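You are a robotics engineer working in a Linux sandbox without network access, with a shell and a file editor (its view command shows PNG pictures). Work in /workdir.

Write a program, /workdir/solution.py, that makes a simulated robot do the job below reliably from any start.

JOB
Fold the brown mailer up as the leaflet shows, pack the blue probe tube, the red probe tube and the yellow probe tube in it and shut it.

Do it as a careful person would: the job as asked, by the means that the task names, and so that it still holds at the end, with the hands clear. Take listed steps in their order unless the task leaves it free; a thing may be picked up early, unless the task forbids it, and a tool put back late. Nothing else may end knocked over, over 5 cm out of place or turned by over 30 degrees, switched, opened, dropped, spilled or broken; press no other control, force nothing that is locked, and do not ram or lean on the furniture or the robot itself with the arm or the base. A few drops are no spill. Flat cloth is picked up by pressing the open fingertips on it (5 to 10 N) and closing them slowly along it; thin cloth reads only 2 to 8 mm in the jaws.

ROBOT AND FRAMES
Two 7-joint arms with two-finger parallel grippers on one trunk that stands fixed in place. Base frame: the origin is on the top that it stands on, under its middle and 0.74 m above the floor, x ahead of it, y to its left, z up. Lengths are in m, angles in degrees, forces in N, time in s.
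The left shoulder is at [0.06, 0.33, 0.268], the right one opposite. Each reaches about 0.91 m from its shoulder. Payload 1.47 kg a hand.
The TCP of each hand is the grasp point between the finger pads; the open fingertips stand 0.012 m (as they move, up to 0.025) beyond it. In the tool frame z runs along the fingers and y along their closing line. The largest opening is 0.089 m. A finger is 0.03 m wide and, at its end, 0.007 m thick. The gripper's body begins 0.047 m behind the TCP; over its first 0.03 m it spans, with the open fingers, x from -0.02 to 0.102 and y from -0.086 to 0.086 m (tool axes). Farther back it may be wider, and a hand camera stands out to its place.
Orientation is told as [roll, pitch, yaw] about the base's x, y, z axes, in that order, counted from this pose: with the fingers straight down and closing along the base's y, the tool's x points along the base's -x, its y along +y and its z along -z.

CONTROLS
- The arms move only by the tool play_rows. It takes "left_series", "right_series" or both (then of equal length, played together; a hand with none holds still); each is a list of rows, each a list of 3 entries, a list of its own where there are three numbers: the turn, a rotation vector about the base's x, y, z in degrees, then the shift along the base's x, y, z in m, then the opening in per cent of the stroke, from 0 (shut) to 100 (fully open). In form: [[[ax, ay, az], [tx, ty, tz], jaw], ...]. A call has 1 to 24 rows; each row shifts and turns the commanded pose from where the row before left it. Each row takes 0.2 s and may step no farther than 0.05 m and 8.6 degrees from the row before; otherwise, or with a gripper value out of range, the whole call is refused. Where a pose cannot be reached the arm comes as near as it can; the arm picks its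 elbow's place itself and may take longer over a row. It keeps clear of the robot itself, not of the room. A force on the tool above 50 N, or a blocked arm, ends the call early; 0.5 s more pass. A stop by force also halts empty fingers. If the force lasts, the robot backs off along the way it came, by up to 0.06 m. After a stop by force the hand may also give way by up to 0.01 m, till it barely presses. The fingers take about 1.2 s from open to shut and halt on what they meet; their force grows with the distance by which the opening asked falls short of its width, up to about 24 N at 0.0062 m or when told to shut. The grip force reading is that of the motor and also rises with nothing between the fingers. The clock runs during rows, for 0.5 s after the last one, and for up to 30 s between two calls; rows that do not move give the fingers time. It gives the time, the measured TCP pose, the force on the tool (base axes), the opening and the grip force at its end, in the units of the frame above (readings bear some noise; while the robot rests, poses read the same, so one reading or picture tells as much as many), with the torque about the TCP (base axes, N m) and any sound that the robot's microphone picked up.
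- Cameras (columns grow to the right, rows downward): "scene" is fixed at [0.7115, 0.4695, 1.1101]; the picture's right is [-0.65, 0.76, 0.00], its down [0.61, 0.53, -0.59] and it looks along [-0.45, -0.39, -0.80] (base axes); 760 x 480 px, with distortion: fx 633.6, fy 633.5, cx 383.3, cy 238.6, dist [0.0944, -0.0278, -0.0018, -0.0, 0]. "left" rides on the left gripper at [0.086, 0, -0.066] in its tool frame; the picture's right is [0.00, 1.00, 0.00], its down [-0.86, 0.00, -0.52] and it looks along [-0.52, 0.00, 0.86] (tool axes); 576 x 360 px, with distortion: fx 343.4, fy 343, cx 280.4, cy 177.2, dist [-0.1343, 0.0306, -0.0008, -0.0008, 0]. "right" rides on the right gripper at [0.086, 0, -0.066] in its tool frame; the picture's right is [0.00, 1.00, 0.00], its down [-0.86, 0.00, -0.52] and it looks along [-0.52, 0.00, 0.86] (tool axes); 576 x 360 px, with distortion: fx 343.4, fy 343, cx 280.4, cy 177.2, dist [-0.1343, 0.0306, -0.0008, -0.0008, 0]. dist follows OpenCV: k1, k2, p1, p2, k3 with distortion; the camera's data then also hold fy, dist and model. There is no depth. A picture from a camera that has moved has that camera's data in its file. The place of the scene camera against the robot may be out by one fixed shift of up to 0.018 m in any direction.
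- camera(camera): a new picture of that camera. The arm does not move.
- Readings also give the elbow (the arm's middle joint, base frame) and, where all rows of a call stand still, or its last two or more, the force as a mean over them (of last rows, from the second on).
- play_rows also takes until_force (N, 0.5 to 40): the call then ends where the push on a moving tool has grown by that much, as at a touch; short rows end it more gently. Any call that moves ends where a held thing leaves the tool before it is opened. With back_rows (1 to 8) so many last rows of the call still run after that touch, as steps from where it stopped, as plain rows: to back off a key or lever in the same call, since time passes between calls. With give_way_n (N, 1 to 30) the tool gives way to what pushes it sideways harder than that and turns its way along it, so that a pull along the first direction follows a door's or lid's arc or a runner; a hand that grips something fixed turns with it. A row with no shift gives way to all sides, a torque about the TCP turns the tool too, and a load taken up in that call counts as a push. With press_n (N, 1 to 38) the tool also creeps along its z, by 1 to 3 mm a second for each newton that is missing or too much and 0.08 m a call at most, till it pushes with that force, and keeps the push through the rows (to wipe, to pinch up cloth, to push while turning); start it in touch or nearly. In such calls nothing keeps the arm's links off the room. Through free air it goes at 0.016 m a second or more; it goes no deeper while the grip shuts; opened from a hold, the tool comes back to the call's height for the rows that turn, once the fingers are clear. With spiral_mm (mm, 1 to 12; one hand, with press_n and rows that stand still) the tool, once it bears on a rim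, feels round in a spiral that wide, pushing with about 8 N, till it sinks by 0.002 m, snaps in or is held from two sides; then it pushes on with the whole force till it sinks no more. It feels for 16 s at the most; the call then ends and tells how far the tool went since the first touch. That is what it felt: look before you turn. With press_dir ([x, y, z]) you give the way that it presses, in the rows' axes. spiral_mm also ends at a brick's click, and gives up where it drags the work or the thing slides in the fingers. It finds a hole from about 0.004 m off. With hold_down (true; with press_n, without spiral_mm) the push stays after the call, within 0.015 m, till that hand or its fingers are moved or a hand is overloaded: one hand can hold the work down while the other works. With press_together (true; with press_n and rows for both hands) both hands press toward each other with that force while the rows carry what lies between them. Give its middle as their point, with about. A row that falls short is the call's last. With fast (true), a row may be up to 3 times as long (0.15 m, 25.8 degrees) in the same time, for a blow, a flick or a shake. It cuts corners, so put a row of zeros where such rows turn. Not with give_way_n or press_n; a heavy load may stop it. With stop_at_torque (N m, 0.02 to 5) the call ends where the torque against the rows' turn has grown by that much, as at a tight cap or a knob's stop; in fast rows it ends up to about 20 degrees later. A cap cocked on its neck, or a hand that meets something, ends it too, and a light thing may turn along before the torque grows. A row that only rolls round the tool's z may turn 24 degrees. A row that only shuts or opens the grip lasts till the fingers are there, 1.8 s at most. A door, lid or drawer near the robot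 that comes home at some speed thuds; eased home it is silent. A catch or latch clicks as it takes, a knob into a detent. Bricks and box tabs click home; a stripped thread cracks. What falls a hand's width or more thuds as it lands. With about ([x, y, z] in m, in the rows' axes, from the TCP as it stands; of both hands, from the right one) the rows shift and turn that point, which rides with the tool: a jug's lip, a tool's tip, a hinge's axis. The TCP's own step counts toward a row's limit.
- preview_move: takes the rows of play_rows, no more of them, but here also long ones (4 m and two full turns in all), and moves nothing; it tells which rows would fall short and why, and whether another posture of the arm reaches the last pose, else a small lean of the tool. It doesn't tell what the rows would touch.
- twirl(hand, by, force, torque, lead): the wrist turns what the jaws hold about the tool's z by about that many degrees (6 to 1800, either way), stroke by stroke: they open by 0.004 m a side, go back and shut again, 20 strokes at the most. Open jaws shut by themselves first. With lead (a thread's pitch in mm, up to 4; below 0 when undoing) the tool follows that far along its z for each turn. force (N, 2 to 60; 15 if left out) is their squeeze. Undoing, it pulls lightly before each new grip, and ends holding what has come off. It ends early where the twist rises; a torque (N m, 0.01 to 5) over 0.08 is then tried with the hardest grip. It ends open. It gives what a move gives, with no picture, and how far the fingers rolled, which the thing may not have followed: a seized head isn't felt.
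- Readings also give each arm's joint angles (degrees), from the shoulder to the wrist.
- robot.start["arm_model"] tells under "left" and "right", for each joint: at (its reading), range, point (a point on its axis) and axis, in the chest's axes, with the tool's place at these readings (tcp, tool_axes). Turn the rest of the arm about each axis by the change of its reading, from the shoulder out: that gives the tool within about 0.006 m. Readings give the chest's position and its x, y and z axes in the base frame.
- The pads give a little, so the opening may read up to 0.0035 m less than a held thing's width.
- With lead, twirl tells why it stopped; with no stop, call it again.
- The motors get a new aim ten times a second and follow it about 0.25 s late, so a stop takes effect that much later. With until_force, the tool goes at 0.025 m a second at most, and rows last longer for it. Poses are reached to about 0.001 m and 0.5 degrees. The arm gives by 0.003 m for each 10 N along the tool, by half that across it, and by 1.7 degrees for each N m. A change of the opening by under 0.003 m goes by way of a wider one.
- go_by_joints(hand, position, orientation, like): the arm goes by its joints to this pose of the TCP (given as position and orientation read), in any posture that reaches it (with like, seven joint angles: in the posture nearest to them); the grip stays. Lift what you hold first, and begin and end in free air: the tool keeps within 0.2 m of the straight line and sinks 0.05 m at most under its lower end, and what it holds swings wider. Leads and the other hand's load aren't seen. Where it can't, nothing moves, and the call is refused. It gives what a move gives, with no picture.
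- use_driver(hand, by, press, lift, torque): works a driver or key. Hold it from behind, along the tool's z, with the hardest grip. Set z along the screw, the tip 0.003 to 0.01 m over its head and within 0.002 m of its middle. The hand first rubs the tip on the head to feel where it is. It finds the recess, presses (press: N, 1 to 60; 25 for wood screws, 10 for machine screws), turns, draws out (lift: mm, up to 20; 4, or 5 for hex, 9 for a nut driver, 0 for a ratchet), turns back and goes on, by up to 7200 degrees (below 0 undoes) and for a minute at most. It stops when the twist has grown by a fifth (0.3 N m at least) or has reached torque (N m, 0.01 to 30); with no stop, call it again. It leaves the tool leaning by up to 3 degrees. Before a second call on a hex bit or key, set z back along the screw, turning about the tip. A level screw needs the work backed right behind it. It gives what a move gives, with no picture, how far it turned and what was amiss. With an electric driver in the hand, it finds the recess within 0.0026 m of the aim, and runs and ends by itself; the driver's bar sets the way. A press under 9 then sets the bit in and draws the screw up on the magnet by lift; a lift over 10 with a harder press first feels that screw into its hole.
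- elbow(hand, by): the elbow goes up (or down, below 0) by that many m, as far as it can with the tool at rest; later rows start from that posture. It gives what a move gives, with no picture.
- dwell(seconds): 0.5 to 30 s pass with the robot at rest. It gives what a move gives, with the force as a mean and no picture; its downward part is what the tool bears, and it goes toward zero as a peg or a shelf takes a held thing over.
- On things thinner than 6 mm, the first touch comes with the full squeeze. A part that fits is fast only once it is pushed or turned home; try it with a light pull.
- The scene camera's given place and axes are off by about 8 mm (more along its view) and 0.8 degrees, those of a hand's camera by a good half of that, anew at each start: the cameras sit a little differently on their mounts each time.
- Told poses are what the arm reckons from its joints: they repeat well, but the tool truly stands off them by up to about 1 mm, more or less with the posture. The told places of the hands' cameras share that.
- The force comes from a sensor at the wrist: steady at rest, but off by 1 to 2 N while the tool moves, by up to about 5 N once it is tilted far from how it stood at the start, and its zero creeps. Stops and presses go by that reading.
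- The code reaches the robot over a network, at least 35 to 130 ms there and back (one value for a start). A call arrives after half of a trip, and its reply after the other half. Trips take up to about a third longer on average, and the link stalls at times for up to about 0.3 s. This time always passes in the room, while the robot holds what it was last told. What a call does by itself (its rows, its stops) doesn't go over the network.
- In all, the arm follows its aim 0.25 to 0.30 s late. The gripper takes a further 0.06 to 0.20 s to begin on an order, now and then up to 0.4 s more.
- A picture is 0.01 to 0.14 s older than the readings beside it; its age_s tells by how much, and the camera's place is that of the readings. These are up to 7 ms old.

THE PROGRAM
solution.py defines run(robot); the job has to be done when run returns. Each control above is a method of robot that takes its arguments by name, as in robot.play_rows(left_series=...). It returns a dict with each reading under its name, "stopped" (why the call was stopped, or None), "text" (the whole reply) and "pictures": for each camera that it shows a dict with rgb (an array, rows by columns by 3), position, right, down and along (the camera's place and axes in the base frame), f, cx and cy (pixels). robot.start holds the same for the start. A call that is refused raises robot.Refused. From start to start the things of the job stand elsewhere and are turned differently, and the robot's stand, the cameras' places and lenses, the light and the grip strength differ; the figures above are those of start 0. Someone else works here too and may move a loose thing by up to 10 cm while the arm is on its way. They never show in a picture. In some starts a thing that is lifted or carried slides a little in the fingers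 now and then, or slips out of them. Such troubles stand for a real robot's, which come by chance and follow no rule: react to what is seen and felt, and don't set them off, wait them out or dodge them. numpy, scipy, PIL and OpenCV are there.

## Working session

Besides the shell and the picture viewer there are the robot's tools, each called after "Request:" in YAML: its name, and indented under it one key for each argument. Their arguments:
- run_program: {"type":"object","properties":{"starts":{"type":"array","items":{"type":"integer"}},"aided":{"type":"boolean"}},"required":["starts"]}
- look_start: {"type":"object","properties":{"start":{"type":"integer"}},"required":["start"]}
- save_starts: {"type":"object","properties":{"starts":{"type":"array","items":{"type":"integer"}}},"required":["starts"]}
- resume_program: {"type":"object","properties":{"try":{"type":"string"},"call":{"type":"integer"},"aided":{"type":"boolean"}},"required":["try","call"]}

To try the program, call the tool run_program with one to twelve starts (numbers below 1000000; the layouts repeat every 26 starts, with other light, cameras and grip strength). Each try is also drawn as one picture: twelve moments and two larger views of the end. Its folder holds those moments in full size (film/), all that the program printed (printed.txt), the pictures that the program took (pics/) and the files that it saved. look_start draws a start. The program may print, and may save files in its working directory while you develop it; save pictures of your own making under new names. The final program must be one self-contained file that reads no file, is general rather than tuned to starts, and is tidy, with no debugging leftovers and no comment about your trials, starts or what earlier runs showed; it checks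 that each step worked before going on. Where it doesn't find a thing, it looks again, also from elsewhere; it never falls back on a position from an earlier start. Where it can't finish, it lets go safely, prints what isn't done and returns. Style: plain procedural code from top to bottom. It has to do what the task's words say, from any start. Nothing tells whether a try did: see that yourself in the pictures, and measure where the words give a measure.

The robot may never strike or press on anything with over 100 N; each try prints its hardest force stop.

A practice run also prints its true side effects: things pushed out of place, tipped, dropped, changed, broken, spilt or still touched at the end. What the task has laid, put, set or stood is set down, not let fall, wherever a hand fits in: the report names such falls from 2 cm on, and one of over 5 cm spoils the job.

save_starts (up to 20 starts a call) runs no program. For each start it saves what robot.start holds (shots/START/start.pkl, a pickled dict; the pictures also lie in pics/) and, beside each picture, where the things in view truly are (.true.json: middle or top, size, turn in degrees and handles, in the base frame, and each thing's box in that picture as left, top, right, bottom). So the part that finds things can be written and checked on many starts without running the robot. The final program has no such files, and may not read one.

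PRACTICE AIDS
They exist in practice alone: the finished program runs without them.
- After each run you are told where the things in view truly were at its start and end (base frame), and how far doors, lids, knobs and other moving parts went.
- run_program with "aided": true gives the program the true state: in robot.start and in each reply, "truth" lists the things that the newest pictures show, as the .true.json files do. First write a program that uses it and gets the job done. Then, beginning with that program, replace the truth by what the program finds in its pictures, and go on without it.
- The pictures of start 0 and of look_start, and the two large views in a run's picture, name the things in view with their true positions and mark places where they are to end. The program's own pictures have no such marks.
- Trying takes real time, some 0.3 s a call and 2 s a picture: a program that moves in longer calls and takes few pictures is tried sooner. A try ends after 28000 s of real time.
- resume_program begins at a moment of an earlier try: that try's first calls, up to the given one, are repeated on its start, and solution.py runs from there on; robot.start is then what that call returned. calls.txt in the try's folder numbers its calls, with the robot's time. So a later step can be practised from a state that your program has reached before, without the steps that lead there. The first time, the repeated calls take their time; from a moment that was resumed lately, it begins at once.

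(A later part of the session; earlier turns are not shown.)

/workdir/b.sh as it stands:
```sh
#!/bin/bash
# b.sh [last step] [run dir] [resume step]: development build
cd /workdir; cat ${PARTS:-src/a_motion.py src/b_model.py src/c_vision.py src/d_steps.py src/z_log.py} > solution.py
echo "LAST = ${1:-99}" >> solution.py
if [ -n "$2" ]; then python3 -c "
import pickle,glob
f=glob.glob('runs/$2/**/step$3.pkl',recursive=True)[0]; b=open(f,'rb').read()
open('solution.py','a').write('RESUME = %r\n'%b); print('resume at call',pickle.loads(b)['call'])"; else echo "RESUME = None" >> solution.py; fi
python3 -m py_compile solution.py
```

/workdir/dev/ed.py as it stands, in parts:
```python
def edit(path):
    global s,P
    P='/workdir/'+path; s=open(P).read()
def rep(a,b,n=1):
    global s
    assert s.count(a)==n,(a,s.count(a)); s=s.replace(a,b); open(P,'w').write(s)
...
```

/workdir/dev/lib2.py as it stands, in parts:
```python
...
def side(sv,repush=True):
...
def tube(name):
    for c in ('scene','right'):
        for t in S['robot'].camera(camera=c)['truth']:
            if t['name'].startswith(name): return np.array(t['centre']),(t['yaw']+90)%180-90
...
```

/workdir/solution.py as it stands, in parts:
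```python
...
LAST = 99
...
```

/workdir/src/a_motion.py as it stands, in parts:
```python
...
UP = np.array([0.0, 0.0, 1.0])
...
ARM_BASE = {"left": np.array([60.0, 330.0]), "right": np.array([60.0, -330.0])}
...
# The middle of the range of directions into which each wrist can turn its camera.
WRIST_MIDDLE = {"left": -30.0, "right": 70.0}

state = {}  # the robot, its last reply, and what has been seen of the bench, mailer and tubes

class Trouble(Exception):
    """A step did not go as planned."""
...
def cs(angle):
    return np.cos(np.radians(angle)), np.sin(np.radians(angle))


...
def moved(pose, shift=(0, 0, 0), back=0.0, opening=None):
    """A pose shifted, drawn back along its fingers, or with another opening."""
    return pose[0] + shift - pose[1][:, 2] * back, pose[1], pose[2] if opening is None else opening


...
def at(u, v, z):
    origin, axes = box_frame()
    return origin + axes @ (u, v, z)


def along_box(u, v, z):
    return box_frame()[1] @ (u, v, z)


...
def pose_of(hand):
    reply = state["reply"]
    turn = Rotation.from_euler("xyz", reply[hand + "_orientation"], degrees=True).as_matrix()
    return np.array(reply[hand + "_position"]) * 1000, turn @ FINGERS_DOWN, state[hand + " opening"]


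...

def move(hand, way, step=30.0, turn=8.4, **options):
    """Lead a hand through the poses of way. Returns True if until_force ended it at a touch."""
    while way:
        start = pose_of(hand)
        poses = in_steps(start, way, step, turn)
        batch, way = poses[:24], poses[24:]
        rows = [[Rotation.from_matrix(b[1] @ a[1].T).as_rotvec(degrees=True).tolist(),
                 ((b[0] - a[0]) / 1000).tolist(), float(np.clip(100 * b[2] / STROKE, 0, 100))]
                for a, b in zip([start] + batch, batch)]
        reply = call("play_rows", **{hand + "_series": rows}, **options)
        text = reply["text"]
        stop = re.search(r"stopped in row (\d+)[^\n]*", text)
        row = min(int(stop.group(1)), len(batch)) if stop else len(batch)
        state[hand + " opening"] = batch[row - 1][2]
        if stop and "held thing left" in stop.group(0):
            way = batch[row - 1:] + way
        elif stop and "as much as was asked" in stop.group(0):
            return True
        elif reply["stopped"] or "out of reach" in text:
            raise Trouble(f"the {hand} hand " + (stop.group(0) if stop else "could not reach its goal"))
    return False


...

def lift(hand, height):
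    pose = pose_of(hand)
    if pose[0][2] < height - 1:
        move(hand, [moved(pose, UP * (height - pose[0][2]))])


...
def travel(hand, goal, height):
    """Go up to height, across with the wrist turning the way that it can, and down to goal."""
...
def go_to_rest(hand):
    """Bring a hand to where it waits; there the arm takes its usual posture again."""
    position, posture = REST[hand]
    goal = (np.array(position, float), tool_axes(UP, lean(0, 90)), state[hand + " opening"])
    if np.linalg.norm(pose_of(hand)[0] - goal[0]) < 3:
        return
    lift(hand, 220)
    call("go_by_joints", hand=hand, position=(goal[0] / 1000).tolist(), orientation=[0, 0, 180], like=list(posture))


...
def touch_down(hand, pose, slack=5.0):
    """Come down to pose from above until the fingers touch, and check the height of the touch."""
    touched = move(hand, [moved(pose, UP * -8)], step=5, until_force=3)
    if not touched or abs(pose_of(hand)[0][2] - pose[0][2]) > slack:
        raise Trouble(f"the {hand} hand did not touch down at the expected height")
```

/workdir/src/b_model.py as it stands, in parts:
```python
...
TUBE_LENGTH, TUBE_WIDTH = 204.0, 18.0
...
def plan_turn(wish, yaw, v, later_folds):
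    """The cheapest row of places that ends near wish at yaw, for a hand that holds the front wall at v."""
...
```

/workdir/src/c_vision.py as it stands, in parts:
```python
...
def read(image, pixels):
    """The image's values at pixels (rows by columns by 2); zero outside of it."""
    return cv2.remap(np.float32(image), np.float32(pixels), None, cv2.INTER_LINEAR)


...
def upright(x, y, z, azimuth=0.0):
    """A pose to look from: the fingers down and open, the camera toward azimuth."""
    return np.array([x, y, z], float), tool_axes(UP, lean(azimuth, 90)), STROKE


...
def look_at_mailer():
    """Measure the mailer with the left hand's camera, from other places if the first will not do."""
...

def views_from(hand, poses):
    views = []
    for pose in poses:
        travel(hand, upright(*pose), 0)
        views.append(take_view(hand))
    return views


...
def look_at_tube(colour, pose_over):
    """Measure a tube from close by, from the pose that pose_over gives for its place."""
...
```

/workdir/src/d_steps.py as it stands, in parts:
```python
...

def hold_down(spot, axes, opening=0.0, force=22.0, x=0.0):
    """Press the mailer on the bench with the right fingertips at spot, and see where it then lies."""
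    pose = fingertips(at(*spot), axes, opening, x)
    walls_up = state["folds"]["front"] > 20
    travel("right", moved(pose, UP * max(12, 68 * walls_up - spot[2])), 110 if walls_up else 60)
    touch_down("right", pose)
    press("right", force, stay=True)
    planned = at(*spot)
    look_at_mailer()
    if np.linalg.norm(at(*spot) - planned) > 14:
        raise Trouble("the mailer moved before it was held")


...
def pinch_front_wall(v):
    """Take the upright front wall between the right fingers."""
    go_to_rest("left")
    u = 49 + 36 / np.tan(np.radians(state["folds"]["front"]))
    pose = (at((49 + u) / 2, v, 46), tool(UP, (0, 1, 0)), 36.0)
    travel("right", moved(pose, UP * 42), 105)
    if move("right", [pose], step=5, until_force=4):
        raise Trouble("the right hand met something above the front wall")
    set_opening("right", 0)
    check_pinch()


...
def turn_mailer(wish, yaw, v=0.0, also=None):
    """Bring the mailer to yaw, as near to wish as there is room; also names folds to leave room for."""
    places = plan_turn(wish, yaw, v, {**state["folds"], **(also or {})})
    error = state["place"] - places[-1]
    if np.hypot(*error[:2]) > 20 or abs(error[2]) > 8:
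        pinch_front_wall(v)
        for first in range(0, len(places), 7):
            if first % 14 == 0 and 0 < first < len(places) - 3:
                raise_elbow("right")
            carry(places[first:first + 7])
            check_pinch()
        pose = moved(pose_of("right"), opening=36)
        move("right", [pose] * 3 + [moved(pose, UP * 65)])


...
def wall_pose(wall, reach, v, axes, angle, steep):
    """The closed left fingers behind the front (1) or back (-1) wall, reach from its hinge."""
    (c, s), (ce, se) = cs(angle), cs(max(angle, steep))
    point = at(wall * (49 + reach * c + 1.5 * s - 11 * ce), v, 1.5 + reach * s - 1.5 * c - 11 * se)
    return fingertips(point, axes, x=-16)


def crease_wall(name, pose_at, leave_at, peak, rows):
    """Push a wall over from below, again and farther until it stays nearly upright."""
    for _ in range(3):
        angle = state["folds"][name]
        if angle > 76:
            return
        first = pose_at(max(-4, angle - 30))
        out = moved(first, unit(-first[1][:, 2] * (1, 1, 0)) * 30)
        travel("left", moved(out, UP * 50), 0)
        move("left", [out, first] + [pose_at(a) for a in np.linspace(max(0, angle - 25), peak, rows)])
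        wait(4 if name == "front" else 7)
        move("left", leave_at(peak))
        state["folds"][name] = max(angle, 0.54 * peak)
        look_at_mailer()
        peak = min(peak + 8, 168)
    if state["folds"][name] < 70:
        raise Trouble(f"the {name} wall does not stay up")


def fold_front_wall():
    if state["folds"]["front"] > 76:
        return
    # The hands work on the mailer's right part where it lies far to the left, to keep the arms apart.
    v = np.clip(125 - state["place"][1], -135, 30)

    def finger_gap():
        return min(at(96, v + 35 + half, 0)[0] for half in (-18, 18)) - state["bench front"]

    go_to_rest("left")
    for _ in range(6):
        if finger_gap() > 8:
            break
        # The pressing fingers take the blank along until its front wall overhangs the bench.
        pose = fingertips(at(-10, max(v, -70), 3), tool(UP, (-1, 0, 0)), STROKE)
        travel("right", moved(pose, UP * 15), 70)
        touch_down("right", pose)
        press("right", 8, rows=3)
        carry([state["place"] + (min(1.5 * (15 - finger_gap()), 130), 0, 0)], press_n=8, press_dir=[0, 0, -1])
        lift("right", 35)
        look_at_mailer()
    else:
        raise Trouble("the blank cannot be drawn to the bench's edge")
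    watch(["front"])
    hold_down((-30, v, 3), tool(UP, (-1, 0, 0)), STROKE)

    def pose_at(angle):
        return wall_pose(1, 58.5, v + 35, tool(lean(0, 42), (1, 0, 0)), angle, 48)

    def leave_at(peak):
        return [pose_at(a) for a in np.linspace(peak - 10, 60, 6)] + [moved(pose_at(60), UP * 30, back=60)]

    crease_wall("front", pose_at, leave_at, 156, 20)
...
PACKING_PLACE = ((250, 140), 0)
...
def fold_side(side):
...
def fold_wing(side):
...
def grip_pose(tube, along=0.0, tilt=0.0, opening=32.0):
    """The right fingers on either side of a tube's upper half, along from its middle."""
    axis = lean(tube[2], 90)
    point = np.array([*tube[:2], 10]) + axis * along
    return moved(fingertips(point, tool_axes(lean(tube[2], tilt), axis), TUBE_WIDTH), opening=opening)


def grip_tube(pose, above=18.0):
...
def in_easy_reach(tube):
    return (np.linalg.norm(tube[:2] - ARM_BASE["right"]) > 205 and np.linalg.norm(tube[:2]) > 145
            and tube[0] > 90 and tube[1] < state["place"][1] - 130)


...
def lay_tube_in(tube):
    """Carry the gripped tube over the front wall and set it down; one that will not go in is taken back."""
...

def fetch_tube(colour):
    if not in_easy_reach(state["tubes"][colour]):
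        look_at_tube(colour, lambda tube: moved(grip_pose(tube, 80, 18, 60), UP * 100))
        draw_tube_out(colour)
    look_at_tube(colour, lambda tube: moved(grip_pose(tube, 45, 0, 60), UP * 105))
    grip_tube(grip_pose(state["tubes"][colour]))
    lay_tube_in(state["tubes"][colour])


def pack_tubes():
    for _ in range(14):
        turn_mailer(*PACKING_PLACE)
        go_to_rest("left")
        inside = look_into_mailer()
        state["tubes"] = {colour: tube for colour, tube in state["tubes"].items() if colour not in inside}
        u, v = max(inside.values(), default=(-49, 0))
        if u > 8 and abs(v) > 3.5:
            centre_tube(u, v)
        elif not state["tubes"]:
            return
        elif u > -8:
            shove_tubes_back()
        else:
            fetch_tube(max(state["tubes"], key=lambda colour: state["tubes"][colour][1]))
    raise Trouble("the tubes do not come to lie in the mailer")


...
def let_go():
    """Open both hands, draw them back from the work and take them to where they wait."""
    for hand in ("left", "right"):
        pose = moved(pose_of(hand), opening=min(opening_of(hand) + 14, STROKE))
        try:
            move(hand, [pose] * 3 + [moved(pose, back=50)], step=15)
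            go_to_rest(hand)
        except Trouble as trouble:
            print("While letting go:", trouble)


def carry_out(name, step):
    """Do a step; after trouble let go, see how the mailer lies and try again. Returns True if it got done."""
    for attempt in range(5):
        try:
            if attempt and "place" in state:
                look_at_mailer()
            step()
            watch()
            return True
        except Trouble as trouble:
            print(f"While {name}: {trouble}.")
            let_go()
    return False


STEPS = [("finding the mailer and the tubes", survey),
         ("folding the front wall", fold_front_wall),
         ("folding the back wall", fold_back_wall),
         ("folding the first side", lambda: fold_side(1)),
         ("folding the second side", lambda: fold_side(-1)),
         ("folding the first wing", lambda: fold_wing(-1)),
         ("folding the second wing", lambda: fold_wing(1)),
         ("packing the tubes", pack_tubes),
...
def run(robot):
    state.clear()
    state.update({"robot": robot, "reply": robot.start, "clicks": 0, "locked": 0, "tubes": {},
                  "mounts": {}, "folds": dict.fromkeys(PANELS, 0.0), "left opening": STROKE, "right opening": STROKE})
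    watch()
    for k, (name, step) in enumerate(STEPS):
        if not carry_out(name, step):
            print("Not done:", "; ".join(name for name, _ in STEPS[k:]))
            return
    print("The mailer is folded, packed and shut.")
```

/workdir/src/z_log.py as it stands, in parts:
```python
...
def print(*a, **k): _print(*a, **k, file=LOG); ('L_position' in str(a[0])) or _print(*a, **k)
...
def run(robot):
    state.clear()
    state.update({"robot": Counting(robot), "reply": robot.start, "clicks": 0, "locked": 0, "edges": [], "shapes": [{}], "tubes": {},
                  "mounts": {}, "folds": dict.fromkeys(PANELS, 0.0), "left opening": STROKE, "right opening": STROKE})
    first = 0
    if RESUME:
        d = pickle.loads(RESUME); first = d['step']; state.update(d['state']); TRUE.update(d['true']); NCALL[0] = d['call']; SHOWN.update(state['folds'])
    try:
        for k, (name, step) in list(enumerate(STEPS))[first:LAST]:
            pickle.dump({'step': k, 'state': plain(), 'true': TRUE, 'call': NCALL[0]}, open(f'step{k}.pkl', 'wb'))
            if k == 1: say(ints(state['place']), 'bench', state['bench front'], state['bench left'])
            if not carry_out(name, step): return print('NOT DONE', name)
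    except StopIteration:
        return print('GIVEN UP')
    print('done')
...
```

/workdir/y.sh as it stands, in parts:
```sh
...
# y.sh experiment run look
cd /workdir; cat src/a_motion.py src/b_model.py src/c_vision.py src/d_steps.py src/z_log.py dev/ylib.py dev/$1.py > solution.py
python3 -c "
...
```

```bash
cd /workdir; cat dev/ed.py; cp -r src src_055; python3 - <<'E'
def sub(f, a, b, n=1):
    s = open(f).read(); assert s.count(a) >= 1, (f, a); assert n == 0 or s.count(a) == n, (f, a, s.count(a)); open(f, 'w').write(s.replace(a, b))
A, B, C, D = ('src/' + x for x in ('a_motion.py', 'b_model.py', 'c_vision.py', 'd_steps.py'))
# moves that may fall short
sub(A, '''def move(hand, way, step=30.0, turn=8.4, **options):
    """Lead a hand through the poses of way. Returns True if until_force ended it at a touch."""''',
'''def move(hand, way, step=30.0, turn=8.4, may_fall_short=False, **options):
    """Lead a hand through the poses of way. Returns True if until_force ended it at a touch."""''')
sub(A, '''        elif reply["stopped"] or "out of reach" in text:
            raise''', '''        elif reply["stopped"] or "out of reach" in text:
            if may_fall_short:
                break
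            raise''')
sub(A, '''def lift(hand, height):
    pose = pose_of(hand)
    if pose[0][2] < height - 1:
        move(hand, [moved(pose, UP * (height - pose[0][2]))])''', '''def lift(hand, height, **options):
    pose = pose_of(hand)
    if pose[0][2] < height - 1:
        move(hand, [moved(pose, UP * (height - pose[0][2]))], **options)''')
sub(A, '''    lift(hand, 220)
''', '''    lift(hand, 220 if hand == "left" else OVER_LID + 20, may_fall_short=True)
''')
sub(A, '''WRIST_MIDDLE = {"left": -30.0, "right": 70.0}
''', '''WRIST_MIDDLE = {"left": -30.0, "right": 70.0}
OVER_LID = 240.0  # the height at which a hand clears the open lid
''')
sub(A, '''    touched = move(hand, [moved(pose, UP * -8)], step=5, until_force=3)
    if not touched or abs(pose_of(hand)[0][2] - pose[0][2]) > slack:
        raise Trouble(f"the {hand} hand did not touch down at the expected height")''',
'''    for force in (3, 6):
        touched = move(hand, [moved(pose, UP * -8)], step=5, until_force=force)
        if touched and abs(pose_of(hand)[0][2] - pose[0][2]) < slack:
            return
    raise Trouble(f"the {hand} hand did not touch down at the expected height")''')
sub(D, '''def hold_down(spot, axes''', '''def reach_in(goal, height):
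    """Bring the right hand to the mailer at height, or over the top of the lid if it comes from behind that."""
    behind = (pose_of("right")[0] - at(-25, 0, 0)) @ along_box(1, 0, 0) < 0
    travel("right", goal, OVER_LID if behind and state["folds"]["back"] > 20 else height)


def hold_down(spot, axes''')
sub(D, '''    travel("right", moved(pose, UP * max(12, 68 * walls_up - spot[2])), 110 if walls_up else 60)''',
 '''    reach_in(moved(pose, UP * max(12, 68 * walls_up - spot[2])), 110 if walls_up else 60)''')
sub(D, '''    travel("right", moved(pose, UP * 42), 105)''', '''    reach_in(moved(pose, UP * 42), 105)''')
sub(D, '''    places = plan_turn(wish, yaw, v,''', '''    v = min((v, -55, 55, -85, 85), key=lambda v: max(0, 175 - np.linalg.norm(at(49, v, 0)[:2] - ARM_BASE["left"])))
    places = plan_turn(wish, yaw, v,''')
sub(D, '''again and farther until it stays nearly upright''', '''again if need be, until it stays nearly upright''')
sub(D, '''        peak = min(peak + 8, 168)
''', '')
sub(D, '''    v = np.clip(125 - state["place"][1], -135, 30)

    def finger_gap():
        return min(at(96, v + 35 + half, 0)[0]''', '''    # The left fingers keep to one side of the thumb notch in the wall's middle.
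    v = np.clip(160 - state["place"][1], -100, 65)
    v = min(v, -26) if v < 12 else max(v, 26)

    def finger_gap():
        return min(at(96, v + half, 0)[0]''')
sub(D, '''at(-10, max(v, -70), 3)''', '''at(-10, max(v - 35, -70), 3)''')
sub(D, '''hold_down((-30, v, 3)''', '''hold_down((-30, v - 35, 3)''')
sub(D, '''wall_pose(1, 58.5, v + 35,''', '''wall_pose(1, 58.5, v,''')
sub(D, '''        try:
            move(hand, [pose] * 3 + [moved(pose, back=50)], step=15)
''', '''        try:
            move(hand, [pose] * 3 + [moved(pose, back=50)], step=15, may_fall_short=True)
''')
sub(D, '''def pack_tubes():
    for _ in range(14):
        turn_mailer(*PACKING_PLACE)
''', '''def packing_place():
    """The mailer's place for packing, with room for the fingers between its front wall and the tubes."""
    (x, y), yaw = PACKING_PLACE
    nearest = max((tube[1] + abs(cs(tube[2])[1]) * TUBE_LENGTH / 2 for tube in state["tubes"].values()), default=0)
    return (x, np.clip(nearest + 100, y, y + 70)), yaw


def pack_tubes():
    for _ in range(14):
        turn_mailer(*packing_place())
''')
sub(D, '''def fetch_tube(colour):
''', '''def fetch_tube(colour):
''')
E
grep -n "PACKING_PLACE" src/d_steps.py
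```

```text
def edit(path):
    global s,P
    P='/workdir/'+path; s=open(P).read()
def rep(a,b,n=1):
    global s
    assert s.count(a)==n,(a,s.count(a)); s=s.replace(a,b); open(P,'w').write(s)
def between(a,b,new):
    global s
    i=s.index(a); j=s.index(b,i); s=s[:i]+new+s[j:]; open(P,'w').write(s)
153:PACKING_PLACE = ((250, 140), 0)
331:        turn_mailer(*PACKING_PLACE, v=-30)
444:    (x, y), yaw = PACKING_PLACE
```

```bash
cd /workdir; python3 - <<'E'
import sys; sys.path.insert(0,'dev')
from ed import *
edit('src/d_steps.py')
rep('''    look_at_tube(colour, lambda tube: moved(grip_pose(tube, 45, 0, 60), UP * 105))
    grip_tube(grip_pose(state["tubes"][colour]))
    lay_tube_in(state["tubes"][colour])''','''    look_at_tube(colour, lambda tube: moved(grip_pose(tube, 45, 0, 60), UP * 105))
    if in_easy_reach(state["tubes"][colour]):
        grip_tube(grip_pose(state["tubes"][colour]))
        lay_tube_in(state["tubes"][colour])''')
rep('''def carry_out(name, step):''','''def carry_out(name, step, *arguments):''')
rep('''    for attempt in range(5):
        try:
            if attempt and "place" in state:
                look_at_mailer()
            step()''','''    for attempt in range(5):
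        state["attempt"] = attempt
        try:
            if attempt and "place" in state:
                look_at_mailer()
            step(*arguments)''')
rep('lambda: fold_side(1))','fold_side, 1)'); rep('lambda: fold_side(-1))','fold_side, -1)')
rep('lambda: fold_wing(1))','fold_wing, 1)'); rep('lambda: fold_wing(-1))','fold_wing, -1)')
rep('''    for k, (name, step) in enumerate(STEPS):
        if not carry_out(name, step):
            print("Not done:", "; ".join(name for name, _ in STEPS[k:]))''','''    for k, step in enumerate(STEPS):
        if not carry_out(*step):
            print("Not done:", "; ".join(left_over[0] for left_over in STEPS[k:]))''')
edit('src/c_vision.py')
rep('''def views_from(hand, poses):
    views = []
    for pose in poses:
        travel(hand, upright(*pose), 0)''','''def views_from(hand, poses):
    """A view from each pose; each new attempt at a step looks from higher up and farther to one side."""
    shift = state["attempt"] * np.array([0, 10 * (-1) ** state["attempt"], 10])
    views = []
    for pose in poses:
        travel(hand, moved(upright(*pose), shift), 0)''')
edit('src/z_log.py')
rep('for k, (name, step) in list(enumerate(STEPS))[first:LAST]:','for k, step in list(enumerate(STEPS))[first:LAST]:')
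rep("if not carry_out(name, step): return print('NOT DONE', name)","if not carry_out(*step): return print('NOT DONE', step[0])")
E
./b.sh; cd dev; timeout 200 python3 dry3.py 2 2>&1 | tail -8; ls ../runs/055_start65/pics/000*; ls ../v ../pics | head -30
```

```text
done
25.90949583053589
../runs/055_start65/pics/000_left.json
../runs/055_start65/pics/000_left.png
../runs/055_start65/pics/000_right.json
../runs/055_start65/pics/000_right.png
../runs/055_start65/pics/000_scene.json
../runs/055_start65/pics/000_scene.png
../pics:

../v:
a.jpg
b.jpg
m0.jpg
m1.jpg
m2.jpg
mounts.pkl
o002.jpg
o010.jpg
```

```bash
cd /workdir; ls runs | head -8; ls runs/001*/pics runs/002*/pics 2>/dev/null | grep png | head -40 | tr '\n' ' '
```

```text
003_start5
004_start5
005_start5
006_start5
007_start5
008_start5
009_start5
010_start5
```

Request:
run_program:
  starts: [70,72,74,75,76,77,57,73,91,81,94,80]

```text
start 70: the program ran to its end; ended at 674 s after 311 calls; force stops 0; side effects: none; picture: runs/056_start70/film.png
truly, at the start (base frame, m): brown mailer middle [0.222, 0.152, 0.002], turned 91.0 degrees; blue probe tube middle [0.24, -0.108, 0.009], turned 179.0 degrees; brown mailer inside top [0.218, 0.152, 0.003], turned 91.0 degrees; red probe tube middle [0.177, -0.148, 0.009], turned -179.0 degrees; yellow probe tube middle [0.208, -0.235, 0.009], turned 156.0 degrees; brown mailer front wall middle [0.3, 0.154, 0.002], turned to 0.0 degrees (shut 90.0, open 0.0); brown mailer right front ear middle [0.295, 0.291, 0.002], turned to -0.0 degrees (shut 90.0, open 0.0); brown mailer left front ear middle [0.302, 0.017, 0.002], turned to -0.0 degrees (shut 90.0, open 0.0); brown mailer right outer wall middle [0.218, 0.301, 0.002], turned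 to -0.0 degrees (shut 90.0, open 0.0); brown mailer right wall top middle [0.217, 0.334, 0.002], turned to -0.0 degrees (shut 90.0, open 0.0); brown mailer left outer wall middle [0.225, 0.003, 0.002], turned to -0.0 degrees (shut 90.0, open 0.0); brown mailer right inner wall middle [0.217, 0.366, 0.002], turned to 0.0 degrees (shut 90.0, open 0.0); brown mailer back wall middle [0.143, 0.15, 0.002], turned to -0.0 degrees (shut 90.0, open 0.0); brown mailer left wall top middle [0.226, -0.03, 0.002], turned to -0.0 degrees (shut 90.0, open 0.0); brown mailer right back ear middle [0.141, 0.287, 0.002], turned to 0.0 degrees (shut 90.0, open 0.0); brown mailer left inner wall middle [0.226, -0.062, 0.002], turned to 0.0 degrees (shut 90.0, open 0.0)
truly, at the end (base frame, m): brown mailer middle [0.285, 0.05, 0.002], turned 91.0 degrees; brown mailer left wall top middle [0.287, -0.066, 0.061], turned to 86.4 degrees (shut 90.0, open 0.0); brown mailer left front ear middle [0.315, -0.066, 0.03], turned to 89.4 degrees (shut 90.0, open 0.0); brown mailer left outer wall middle [0.287, -0.07, 0.031], turned to 89.5 degrees (shut 90.0, open 0.0); brown mailer left lid wing middle [0.285, -0.058, 0.037], turned to 90.7 degrees (shut 90.0, open 0.0); brown mailer left inner wall middle [0.287, -0.062, 0.032], turned to 92.8 degrees (shut 90.0, open 0.0); brown mailer right wall top middle [0.283, 0.166, 0.06], turned to 93.6 degrees (shut 90.0, open 0.0); brown mailer lid middle [0.285, 0.05, 0.058], turned to 91.2 degrees (shut 90.0, open 0.0); brown mailer front wall middle [0.335, 0.051, 0.031], turned to 88.6 degrees (shut 90.0, open 0.0); brown mailer tuck flap middle [0.331, 0.051, 0.03], turned to 88.3 degrees (shut 90.0, open 0.0); brown mailer right outer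 wall middle [0.283, 0.169, 0.031], turned to 89.5 degrees (shut 90.0, open 0.0); brown mailer right inner wall middle [0.283, 0.162, 0.031], turned to 85.7 degrees (shut 90.0, open 0.0); brown mailer back wall middle [0.237, 0.049, 0.031], turned to 91.3 degrees (shut 90.0, open 0.0)
truly, parts that move: brown mailer front wall turns from 90 (shut) to 0 (open) degrees: 0 at the start, 0 to 139.9 on the way, 88.6 at the end; brown mailer right front ear turns from 90 (shut) to 0 (open) degrees: -0 at the start, -10.5 to 157.7 on the way, 89.4 at the end; brown mailer left front ear turns from 90 (shut) to 0 (open) degrees: -0 at the start, -10.5 to 138.2 on the way, 89.4 at the end; brown mailer right outer wall turns from 90 (shut) to 0 (open) degrees: -0 at the start, -0.2 to 90.4 on the way, 89.5 at the end; brown mailer right wall top turns from 90 (shut) to 0 (open) degrees: -0 at the start, -0 to 94.4 on the way, 93.6 at the end; brown mailer left outer wall turns from 90 (shut) to 0 (open) degrees: -0 at the start, -0 to 90.4 on the way, 89.5 at the end; brown mailer right inner wall turns from 90 (shut) to 0 (open) degrees: 0 at the start, 0 to 111.2 on the way, 85.7 at the end; brown mailer back wall turns from 90 (shut) to 0 (open) degrees: -0 at the start, -0.1 to 141.9 on the way, 91.3 at the end
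done

start 72: the program ran to its end; ended at 176 s after 127 calls; force stops 0; side effects: none; picture: runs/056_start72/film.png
truly, at the start (base frame, m): brown mailer middle [0.166, 0.147, 0.002], turned 99.0 degrees; blue probe tube middle [0.14, -0.108, 0.009], turned 179.0 degrees; brown mailer inside top [0.162, 0.147, 0.003], turned 99.0 degrees; red probe tube middle [0.097, -0.17, 0.009], turned 178.0 degrees; yellow probe tube middle [0.141, -0.239, 0.009], turned 177.0 degrees; brown mailer left front ear middle [0.264, 0.024, 0.002], turned to -0.0 degrees (shut 90.0, open 0.0); brown mailer front wall middle [0.243, 0.16, 0.002], turned to 0.0 degrees (shut 90.0, open 0.0); brown mailer left outer wall middle [0.19, 0.0, 0.002], turned to -0.0 degrees (shut 90.0, open 0.0); brown mailer left wall top middle [0.195, -0.032, 0.002], turned to -0.0 degrees (shut 90.0, open 0.0); brown mailer right front ear middle [0.22, 0.295, 0.002], turned to -0.0 degrees (shut 90.0, open 0.0); brown mailer left inner wall middle [0.2, -0.064, 0.002], turned to 0.0 degrees (shut 90.0, open 0.0); brown mailer left back ear middle [0.112, -0.001, 0.002], turned to 0.0 degrees (shut 90.0, open 0.0); brown mailer back wall middle [0.088, 0.135, 0.002], turned to -0.0 degrees (shut 90.0, open 0.0); brown mailer right outer wall middle [0.142, 0.294, 0.002], turned to -0.0 degrees (shut 90.0, open 0.0)
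truly, at the end (base frame, m): brown mailer middle [0.166, 0.147, 0.002], turned 99.0 degrees; blue probe tube middle [0.14, -0.108, 0.009], turned 179.0 degrees; brown mailer inside top [0.162, 0.147, 0.003], turned 99.0 degrees; red probe tube middle [0.097, -0.17, 0.009], turned 178.0 degrees; yellow probe tube middle [0.141, -0.239, 0.009], turned 177.0 degrees; brown mailer left inner wall middle [0.2, -0.064, 0.002], turned to 0.0 degrees (shut 90.0, open 0.0); brown mailer left front ear middle [0.264, 0.024, 0.002], turned to -0.0 degrees (shut 90.0, open 0.0); brown mailer left wall top middle [0.195, -0.032, 0.002], turned to -0.0 degrees (shut 90.0, open 0.0); brown mailer left outer wall middle [0.19, 0.0, 0.002], turned to -0.0 degrees (shut 90.0, open 0.0); brown mailer front wall middle [0.243, 0.16, 0.002], turned to 0.0 degrees (shut 90.0, open 0.0); brown mailer right front ear middle [0.22, 0.295, 0.002], turned to -0.0 degrees (shut 90.0, open 0.0)
truly, parts that move: brown mailer left front ear turns from 90 (shut) to 0 (open) degrees: -0 at the start, -0 to -0 on the way, -0 at the end; brown mailer front wall turns from 90 (shut) to 0 (open) degrees: 0 at the start, 0 to 0 on the way, 0 at the end; brown mailer left outer wall turns from 90 (shut) to 0 (open) degrees: -0 at the start, -0 to -0 on the way, -0 at the end; brown mailer left wall top turns from 90 (shut) to 0 (open) degrees: -0 at the start, -0 to -0 on the way, -0 at the end; brown mailer right front ear turns from 90 (shut) to 0 (open) degrees: -0 at the start, -0 to -0 on the way, -0 at the end; brown mailer left inner wall turns from 90 (shut) to 0 (open) degrees: 0 at the start, 0 to 0 on the way, 0 at the end; brown mailer left back ear turns from 90 (shut) to 0 (open) degrees: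 0 at the start, 0 to 0 on the way, 0 at the end; brown mailer back wall turns from 90 (shut) to 0 (open) degrees: -0 at the start, -0 to -0 on the way, -0 at the end
While finding the mailer and the tubes: the bench's edge cannot be made out.
While finding the mailer and the tubes: the bench's edge cannot be made out.
While finding the mailer and the tubes: the bench's edge cannot be made out.
While finding the mailer and the tubes: the bench's edge cannot be made out.
While finding the mailer and the tubes: the bench's edge cannot be made out.
NOT DONE finding the mailer and the tubes

start 74: the program ran to its end; ended at 698 s after 338 calls; force stops 0; side effects: none; picture: runs/056_start74/film.png
truly, at the start (base frame, m): brown mailer middle [0.162, 0.161, 0.002], turned 91.0 degrees; blue probe tube middle [0.216, -0.107, 0.009], turned -172.0 degrees; brown mailer inside top [0.158, 0.161, 0.003], turned 91.0 degrees; red probe tube middle [0.19, -0.158, 0.009], turned 178.0 degrees; yellow probe tube middle [0.161, -0.257, 0.009], turned 180.0 degrees; brown mailer front wall middle [0.241, 0.162, 0.002], turned to 0.0 degrees (shut 90.0, open 0.0); brown mailer left front ear middle [0.241, 0.025, 0.002], turned to -0.0 degrees (shut 90.0, open 0.0); brown mailer right front ear middle [0.238, 0.299, 0.002], turned to -0.0 degrees (shut 90.0, open 0.0); brown mailer left outer wall middle [0.164, 0.012, 0.002], turned to -0.0 degrees (shut 90.0, open 0.0); brown mailer left wall top middle [0.164, -0.021, 0.002], turned to -0.0 degrees (shut 90.0, open 0.0); brown mailer right outer wall middle [0.161, 0.31, 0.002], turned to -0.0 degrees (shut 90.0, open 0.0); brown mailer left inner wall middle [0.165, -0.053, 0.002], turned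 to 0.0 degrees (shut 90.0, open 0.0); brown mailer back wall middle [0.084, 0.16, 0.002], turned to -0.0 degrees (shut 90.0, open 0.0); brown mailer right wall top middle [0.16, 0.343, 0.002], turned to -0.0 degrees (shut 90.0, open 0.0); brown mailer left back ear middle [0.087, 0.023, 0.002], turned to 0.0 degrees (shut 90.0, open 0.0); brown mailer right inner wall middle [0.16, 0.375, 0.002], turned to 0.0 degrees (shut 90.0, open 0.0)
truly, at the end (base frame, m): brown mailer middle [0.286, 0.049, 0.002], turned 90.0 degrees; brown mailer left wall top middle [0.287, -0.067, 0.061], turned to 86.8 degrees (shut 90.0, open 0.0); brown mailer left front ear middle [0.316, -0.067, 0.03], turned to 89.4 degrees (shut 90.0, open 0.0); brown mailer left outer wall middle [0.287, -0.071, 0.031], turned to 89.5 degrees (shut 90.0, open 0.0); brown mailer left lid wing middle [0.286, -0.059, 0.037], turned to 90.4 degrees (shut 90.0, open 0.0); brown mailer left inner wall middle [0.287, -0.064, 0.032], turned to 92.5 degrees (shut 90.0, open 0.0); brown mailer lid middle [0.286, 0.049, 0.059], turned to 91.1 degrees (shut 90.0, open 0.0); brown mailer front wall middle [0.337, 0.049, 0.031], turned to 87.4 degrees (shut 90.0, open 0.0); brown mailer right wall top middle [0.286, 0.165, 0.06], turned to 93.3 degrees (shut 90.0, open 0.0); brown mailer tuck flap middle [0.333, 0.049, 0.03], turned to 88.4 degrees (shut 90.0, open 0.0); brown mailer right outer wall middle [0.286, 0.168, 0.031], turned to 89.5 degrees (shut 90.0, open 0.0); brown mailer right inner wall middle [0.286, 0.161, 0.031], turned to 86.0 degrees (shut 90.0, open 0.0); brown mailer back wall middle [0.238, 0.049, 0.031], turned to 91.3 degrees (shut 90.0, open 0.0)
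truly, parts that move: brown mailer front wall turns from 90 (shut) to 0 (open) degrees: 0 at the start, 0 to 139.8 on the way, 87.4 at the end; brown mailer left front ear turns from 90 (shut) to 0 (open) degrees: -0 at the start, -10.2 to 139.4 on the way, 89.4 at the end; brown mailer right front ear turns from 90 (shut) to 0 (open) degrees: -0 at the start, -10.2 to 157.7 on the way, 89.5 at the end; brown mailer left outer wall turns from 90 (shut) to 0 (open) degrees: -0 at the start, -0 to 90.5 on the way, 89.5 at the end; brown mailer left wall top turns from 90 (shut) to 0 (open) degrees: -0 at the start, -0 to 88.2 on the way, 86.8 at the end; brown mailer right outer wall turns from 90 (shut) to 0 (open) degrees: -0 at the start, -0.2 to 90.4 on the way, 89.5 at the end; brown mailer left inner wall turns from 90 (shut) to 0 (open) degrees: 0 at the start, 0 to 111 on the way, 92.5 at the end; brown mailer back wall turns from 90 (shut) to 0 (open) degrees: -0 at the start, -0.2 to 142.1 on the way, 91.3 at the end
done

start 75: the program ran to its end; ended at 654 s after 306 calls; force stops 0; side effects: none; picture: runs/056_start75/film.png
truly, at the start (base frame, m): brown mailer middle [0.27, 0.193, 0.002], turned 91.0 degrees; blue probe tube middle [0.227, -0.08, 0.009], turned 173.0 degrees; brown mailer inside top [0.266, 0.193, 0.003], turned 91.0 degrees; red probe tube middle [0.227, -0.146, 0.009], turned 178.0 degrees; yellow probe tube middle [0.233, -0.197, 0.009], turned -173.0 degrees; brown mailer front wall middle [0.348, 0.195, 0.002], turned to 0.0 degrees (shut 90.0, open 0.0); brown mailer left front ear middle [0.35, 0.058, 0.002], turned to -0.0 degrees (shut 90.0, open 0.0); brown mailer right front ear middle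 [0.344, 0.332, 0.002], turned to -0.0 degrees (shut 90.0, open 0.0); brown mailer left outer wall middle [0.274, 0.044, 0.002], turned to -0.0 degrees (shut 90.0, open 0.0); brown mailer left inner wall middle [0.275, -0.021, 0.002], turned to 0.0 degrees (shut 90.0, open 0.0); brown mailer right outer wall middle [0.267, 0.342, 0.002], turned to -0.0 degrees (shut 90.0, open 0.0); brown mailer left wall top middle [0.274, 0.011, 0.002], turned to -0.0 degrees (shut 90.0, open 0.0); brown mailer back wall middle [0.191, 0.191, 0.002], turned to -0.0 degrees (shut 90.0, open 0.0); brown mailer right wall top middle [0.266, 0.375, 0.002], turned to -0.0 degrees (shut 90.0, open 0.0); brown mailer left back ear middle [0.196, 0.054, 0.002], turned to 0.0 degrees (shut 90.0, open 0.0); brown mailer right inner wall middle [0.265, 0.407, 0.002], turned to 0.0 degrees (shut 90.0, open 0.0)
truly, at the end (base frame, m): brown mailer middle [0.286, 0.05, 0.002], turned 90.0 degrees; brown mailer left wall top middle [0.287, -0.066, 0.061], turned to 87.7 degrees (shut 90.0, open 0.0); brown mailer left front ear middle [0.315, -0.066, 0.03], turned to 89.4 degrees (shut 90.0, open 0.0); brown mailer left outer wall middle [0.287, -0.07, 0.031], turned to 89.5 degrees (shut 90.0, open 0.0); brown mailer left lid wing middle [0.286, -0.057, 0.037], turned to 93.0 degrees (shut 90.0, open 0.0); brown mailer left inner wall middle [0.287, -0.063, 0.032], turned to 91.6 degrees (shut 90.0, open 0.0); brown mailer right wall top middle [0.286, 0.166, 0.06], turned to 93.2 degrees (shut 90.0, open 0.0); brown mailer lid middle [0.286, 0.05, 0.058], turned to 91.2 degrees (shut 90.0, open 0.0); brown mailer front wall middle [0.336, 0.05, 0.031], turned to 89.0 degrees (shut 90.0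, open 0.0); brown mailer tuck flap middle [0.333, 0.05, 0.03], turned to 88.4 degrees (shut 90.0, open 0.0); brown mailer right lid wing middle [0.284, 0.158, 0.037], turned to 88.9 degrees (shut 90.0, open 0.0); brown mailer right outer wall middle [0.286, 0.169, 0.031], turned to 89.5 degrees (shut 90.0, open 0.0); brown mailer right inner wall middle [0.286, 0.162, 0.031], turned to 86.1 degrees (shut 90.0, open 0.0); brown mailer back wall middle [0.238, 0.049, 0.031], turned to 91.3 degrees (shut 90.0, open 0.0)
truly, parts that move: brown mailer front wall turns from 90 (shut) to 0 (open) degrees: 0 at the start, 0 to 139.7 on the way, 89 at the end; brown mailer left front ear turns from 90 (shut) to 0 (open) degrees: -0 at the start, -10.2 to 141.4 on the way, 89.4 at the end; brown mailer right front ear turns from 90 (shut) to 0 (open) degrees: -0 at the start, -10.2 to 160.3 on the way, 89.5 at the end; brown mailer left outer wall turns from 90 (shut) to 0 (open) degrees: -0 at the start, -0 to 90.5 on the way, 89.5 at the end; brown mailer left inner wall turns from 90 (shut) to 0 (open) degrees: 0 at the start, 0 to 110.5 on the way, 91.6 at the end; brown mailer right outer wall turns from 90 (shut) to 0 (open) degrees: -0 at the start, -0.2 to 90.4 on the way, 89.5 at the end; brown mailer left wall top turns from 90 (shut) to 0 (open) degrees: -0 at the start, -0 to 88.8 on the way, 87.7 at the end; brown mailer back wall turns from 90 (shut) to 0 (open) degrees: -0 at the start, -0 to 142.2 on the way, 91.3 at the end
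done

start 76: the program ran to its end; ended at 655 s after 330 calls; force stops 0; side effects: none; picture: runs/056_start76/film.png
truly, at the start (base frame, m): brown mailer middle [0.181, 0.149, 0.002], turned 100.0 degrees; blue probe tube middle [0.19, -0.108, 0.009], turned 179.0 degrees; brown mailer inside top [0.177, 0.148, 0.003], turned 100.0 degrees; red probe tube middle [0.138, -0.168, 0.009], turned 177.0 degrees; yellow probe tube middle [0.113, -0.221, 0.009], turned -179.0 degrees; brown mailer front wall middle [0.258, 0.163, 0.002], turned to 0.0 degrees (shut 90.0, open 0.0); brown mailer left front ear middle [0.282, 0.027, 0.002], turned to -0.0 degrees (shut 90.0, open 0.0); brown mailer left outer wall middle [0.208, 0.002, 0.002], turned to -0.0 degrees (shut 90.0, open 0.0); brown mailer right front ear middle [0.232, 0.297, 0.002], turned to -0.0 degrees (shut 90.0, open 0.0); brown mailer left wall top middle [0.214, -0.03, 0.002], turned to -0.0 degrees (shut 90.0, open 0.0); brown mailer left inner wall middle [0.22, -0.062, 0.002], turned to 0.0 degrees (shut 90.0, open 0.0); brown mailer back wall middle [0.104, 0.134, 0.002], turned to -0.0 degrees (shut 90.0, open 0.0); brown mailer right outer wall middle [0.155, 0.295, 0.002], turned to -0.0 degrees (shut 90.0, open 0.0); brown mailer left back ear middle [0.13, 0.0, 0.002], turned to 0.0 degrees (shut 90.0, open 0.0); brown mailer right wall top middle [0.149, 0.327, 0.002], turned to -0.0 degrees (shut 90.0, open 0.0); brown mailer right back ear middle [0.081, 0.27, 0.002], turned to 0.0 degrees (shut 90.0, open 0.0)
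truly, at the end (base frame, m): brown mailer middle [0.288, 0.05, 0.002], turned 90.0 degrees; brown mailer left wall top middle [0.288, -0.066, 0.061], turned to 85.0 degrees (shut 90.0, open 0.0); brown mailer left front ear middle [0.317, -0.066, 0.03], turned to 89.4 degrees (shut 90.0, open 0.0); brown mailer left outer wall middle [0.288, -0.069, 0.031], turned to 89.5 degrees (shut 90.0, open 0.0); brown mailer left lid wing middle [0.287, -0.057, 0.037], turned to 92.0 degrees (shut 90.0, open 0.0); brown mailer left inner wall middle [0.288, -0.062, 0.032], turned to 94.3 degrees (shut 90.0, open 0.0); brown mailer right wall top middle [0.289, 0.167, 0.06], turned to 93.2 degrees (shut 90.0, open 0.0); brown mailer lid middle [0.288, 0.05, 0.059], turned to 91.0 degrees (shut 90.0, open 0.0); brown mailer front wall middle [0.338, 0.05, 0.031], turned to 87.7 degrees (shut 90.0, open 0.0); brown mailer tuck flap middle [0.335, 0.05, 0.031], turned to 88.6 degrees (shut 90.0, open 0.0); brown mailer right front ear middle [0.317, 0.166, 0.03], turned to 89.6 degrees (shut 90.0, open 0.0); brown mailer right outer wall middle [0.289, 0.17, 0.031], turned to 89.5 degrees (shut 90.0, open 0.0); brown mailer right inner wall middle [0.289, 0.163, 0.031], turned to 86.1 degrees (shut 90.0, open 0.0); brown mailer back wall middle [0.24, 0.051, 0.031], turned to 91.3 degrees (shut 90.0, open 0.0)
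truly, parts that move: brown mailer front wall turns from 90 (shut) to 0 (open) degrees: 0 at the start, 0 to 139.7 on the way, 87.7 at the end; brown mailer left front ear turns from 90 (shut) to 0 (open) degrees: -0 at the start, -10.2 to 136.9 on the way, 89.4 at the end; brown mailer left outer wall turns from 90 (shut) to 0 (open) degrees: -0 at the start, -0 to 90.5 on the way, 89.5 at the end; brown mailer right front ear turns from 90 (shut) to 0 (open) degrees: -0 at the start, -10.2 to 161.2 on the way, 89.6 at the end; brown mailer left wall top turns from 90 (shut) to 0 (open) degrees: -0 at the start, -0 to 86.2 on the way, 85 at the end; brown mailer left inner wall turns from 90 (shut) to 0 (open) degrees: 0 at the start, 0 to 110.8 on the way, 94.3 at the end; brown mailer back wall turns from 90 (shut) to 0 (open) degrees: -0 at the start, -0 to 141.9 on the way, 91.3 at the end; brown mailer right outer wall turns from 90 (shut) to 0 (open) degrees: -0 at the start, -0.2 to 90.4 on the way, 89.5 at the end
done

start 77: the program ran to its end; ended at 640 s after 312 calls; force stops 0; side effects: none; picture: runs/056_start77/film.png
truly, at the start (base frame, m): brown mailer middle [0.286, 0.176, 0.002], turned 66.0 degrees; blue probe tube middle [0.256, -0.095, 0.009], turned -172.0 degrees; brown mailer inside top [0.282, 0.178, 0.003], turned 66.0 degrees; red probe tube middle [0.235, -0.166, 0.009], turned -177.0 degrees; yellow probe tube middle [0.231, -0.22, 0.009], turned -173.0 degrees; brown mailer front wall middle [0.357, 0.145, 0.002], turned to 0.0 degrees (shut 90.0, open 0.0); brown mailer right front ear middle [0.411, 0.271, 0.002], turned to -0.0 degrees (shut 90.0, open 0.0); brown mailer left front ear middle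 [0.301, 0.02, 0.002], turned to -0.0 degrees (shut 90.0, open 0.0); brown mailer back wall middle [0.213, 0.208, 0.002], turned to -0.0 degrees (shut 90.0, open 0.0); brown mailer right outer wall middle [0.345, 0.313, 0.002], turned to -0.0 degrees (shut 90.0, open 0.0); brown mailer left outer wall middle [0.226, 0.04, 0.002], turned to -0.0 degrees (shut 90.0, open 0.0); brown mailer right wall top middle [0.359, 0.343, 0.002], turned to -0.0 degrees (shut 90.0, open 0.0); brown mailer right back ear middle [0.27, 0.333, 0.002], turned to 0.0 degrees (shut 90.0, open 0.0); brown mailer left wall top middle [0.212, 0.01, 0.002], turned to -0.0 degrees (shut 90.0, open 0.0); brown mailer left inner wall middle [0.2, -0.019, 0.002], turned to 0.0 degrees (shut 90.0, open 0.0); brown mailer left back ear middle [0.16, 0.082, 0.002], turned to 0.0 degrees (shut 90.0, open 0.0)
truly, at the end (base frame, m): brown mailer middle [0.286, 0.048, 0.002], turned 90.0 degrees; brown mailer left wall top middle [0.286, -0.068, 0.061], turned to 87.0 degrees (shut 90.0, open 0.0); brown mailer left front ear middle [0.315, -0.068, 0.03], turned to 89.4 degrees (shut 90.0, open 0.0); brown mailer left outer wall middle [0.286, -0.071, 0.031], turned to 89.5 degrees (shut 90.0, open 0.0); brown mailer left lid wing middle [0.285, -0.059, 0.037], turned to 91.6 degrees (shut 90.0, open 0.0); brown mailer left inner wall middle [0.286, -0.064, 0.032], turned to 92.2 degrees (shut 90.0, open 0.0); brown mailer right wall top middle [0.285, 0.165, 0.06], turned to 93.2 degrees (shut 90.0, open 0.0); brown mailer lid middle [0.285, 0.048, 0.058], turned to 91.3 degrees (shut 90.0, open 0.0); brown mailer front wall middle [0.335, 0.049, 0.031], turned to 89.0 degrees (shut 90.0, open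 0.0); brown mailer tuck flap middle [0.332, 0.049, 0.03], turned to 88.3 degrees (shut 90.0, open 0.0); brown mailer right outer wall middle [0.285, 0.168, 0.031], turned to 89.5 degrees (shut 90.0, open 0.0); brown mailer right inner wall middle [0.285, 0.161, 0.031], turned to 86.1 degrees (shut 90.0, open 0.0); brown mailer back wall middle [0.237, 0.048, 0.031], turned to 91.3 degrees (shut 90.0, open 0.0)
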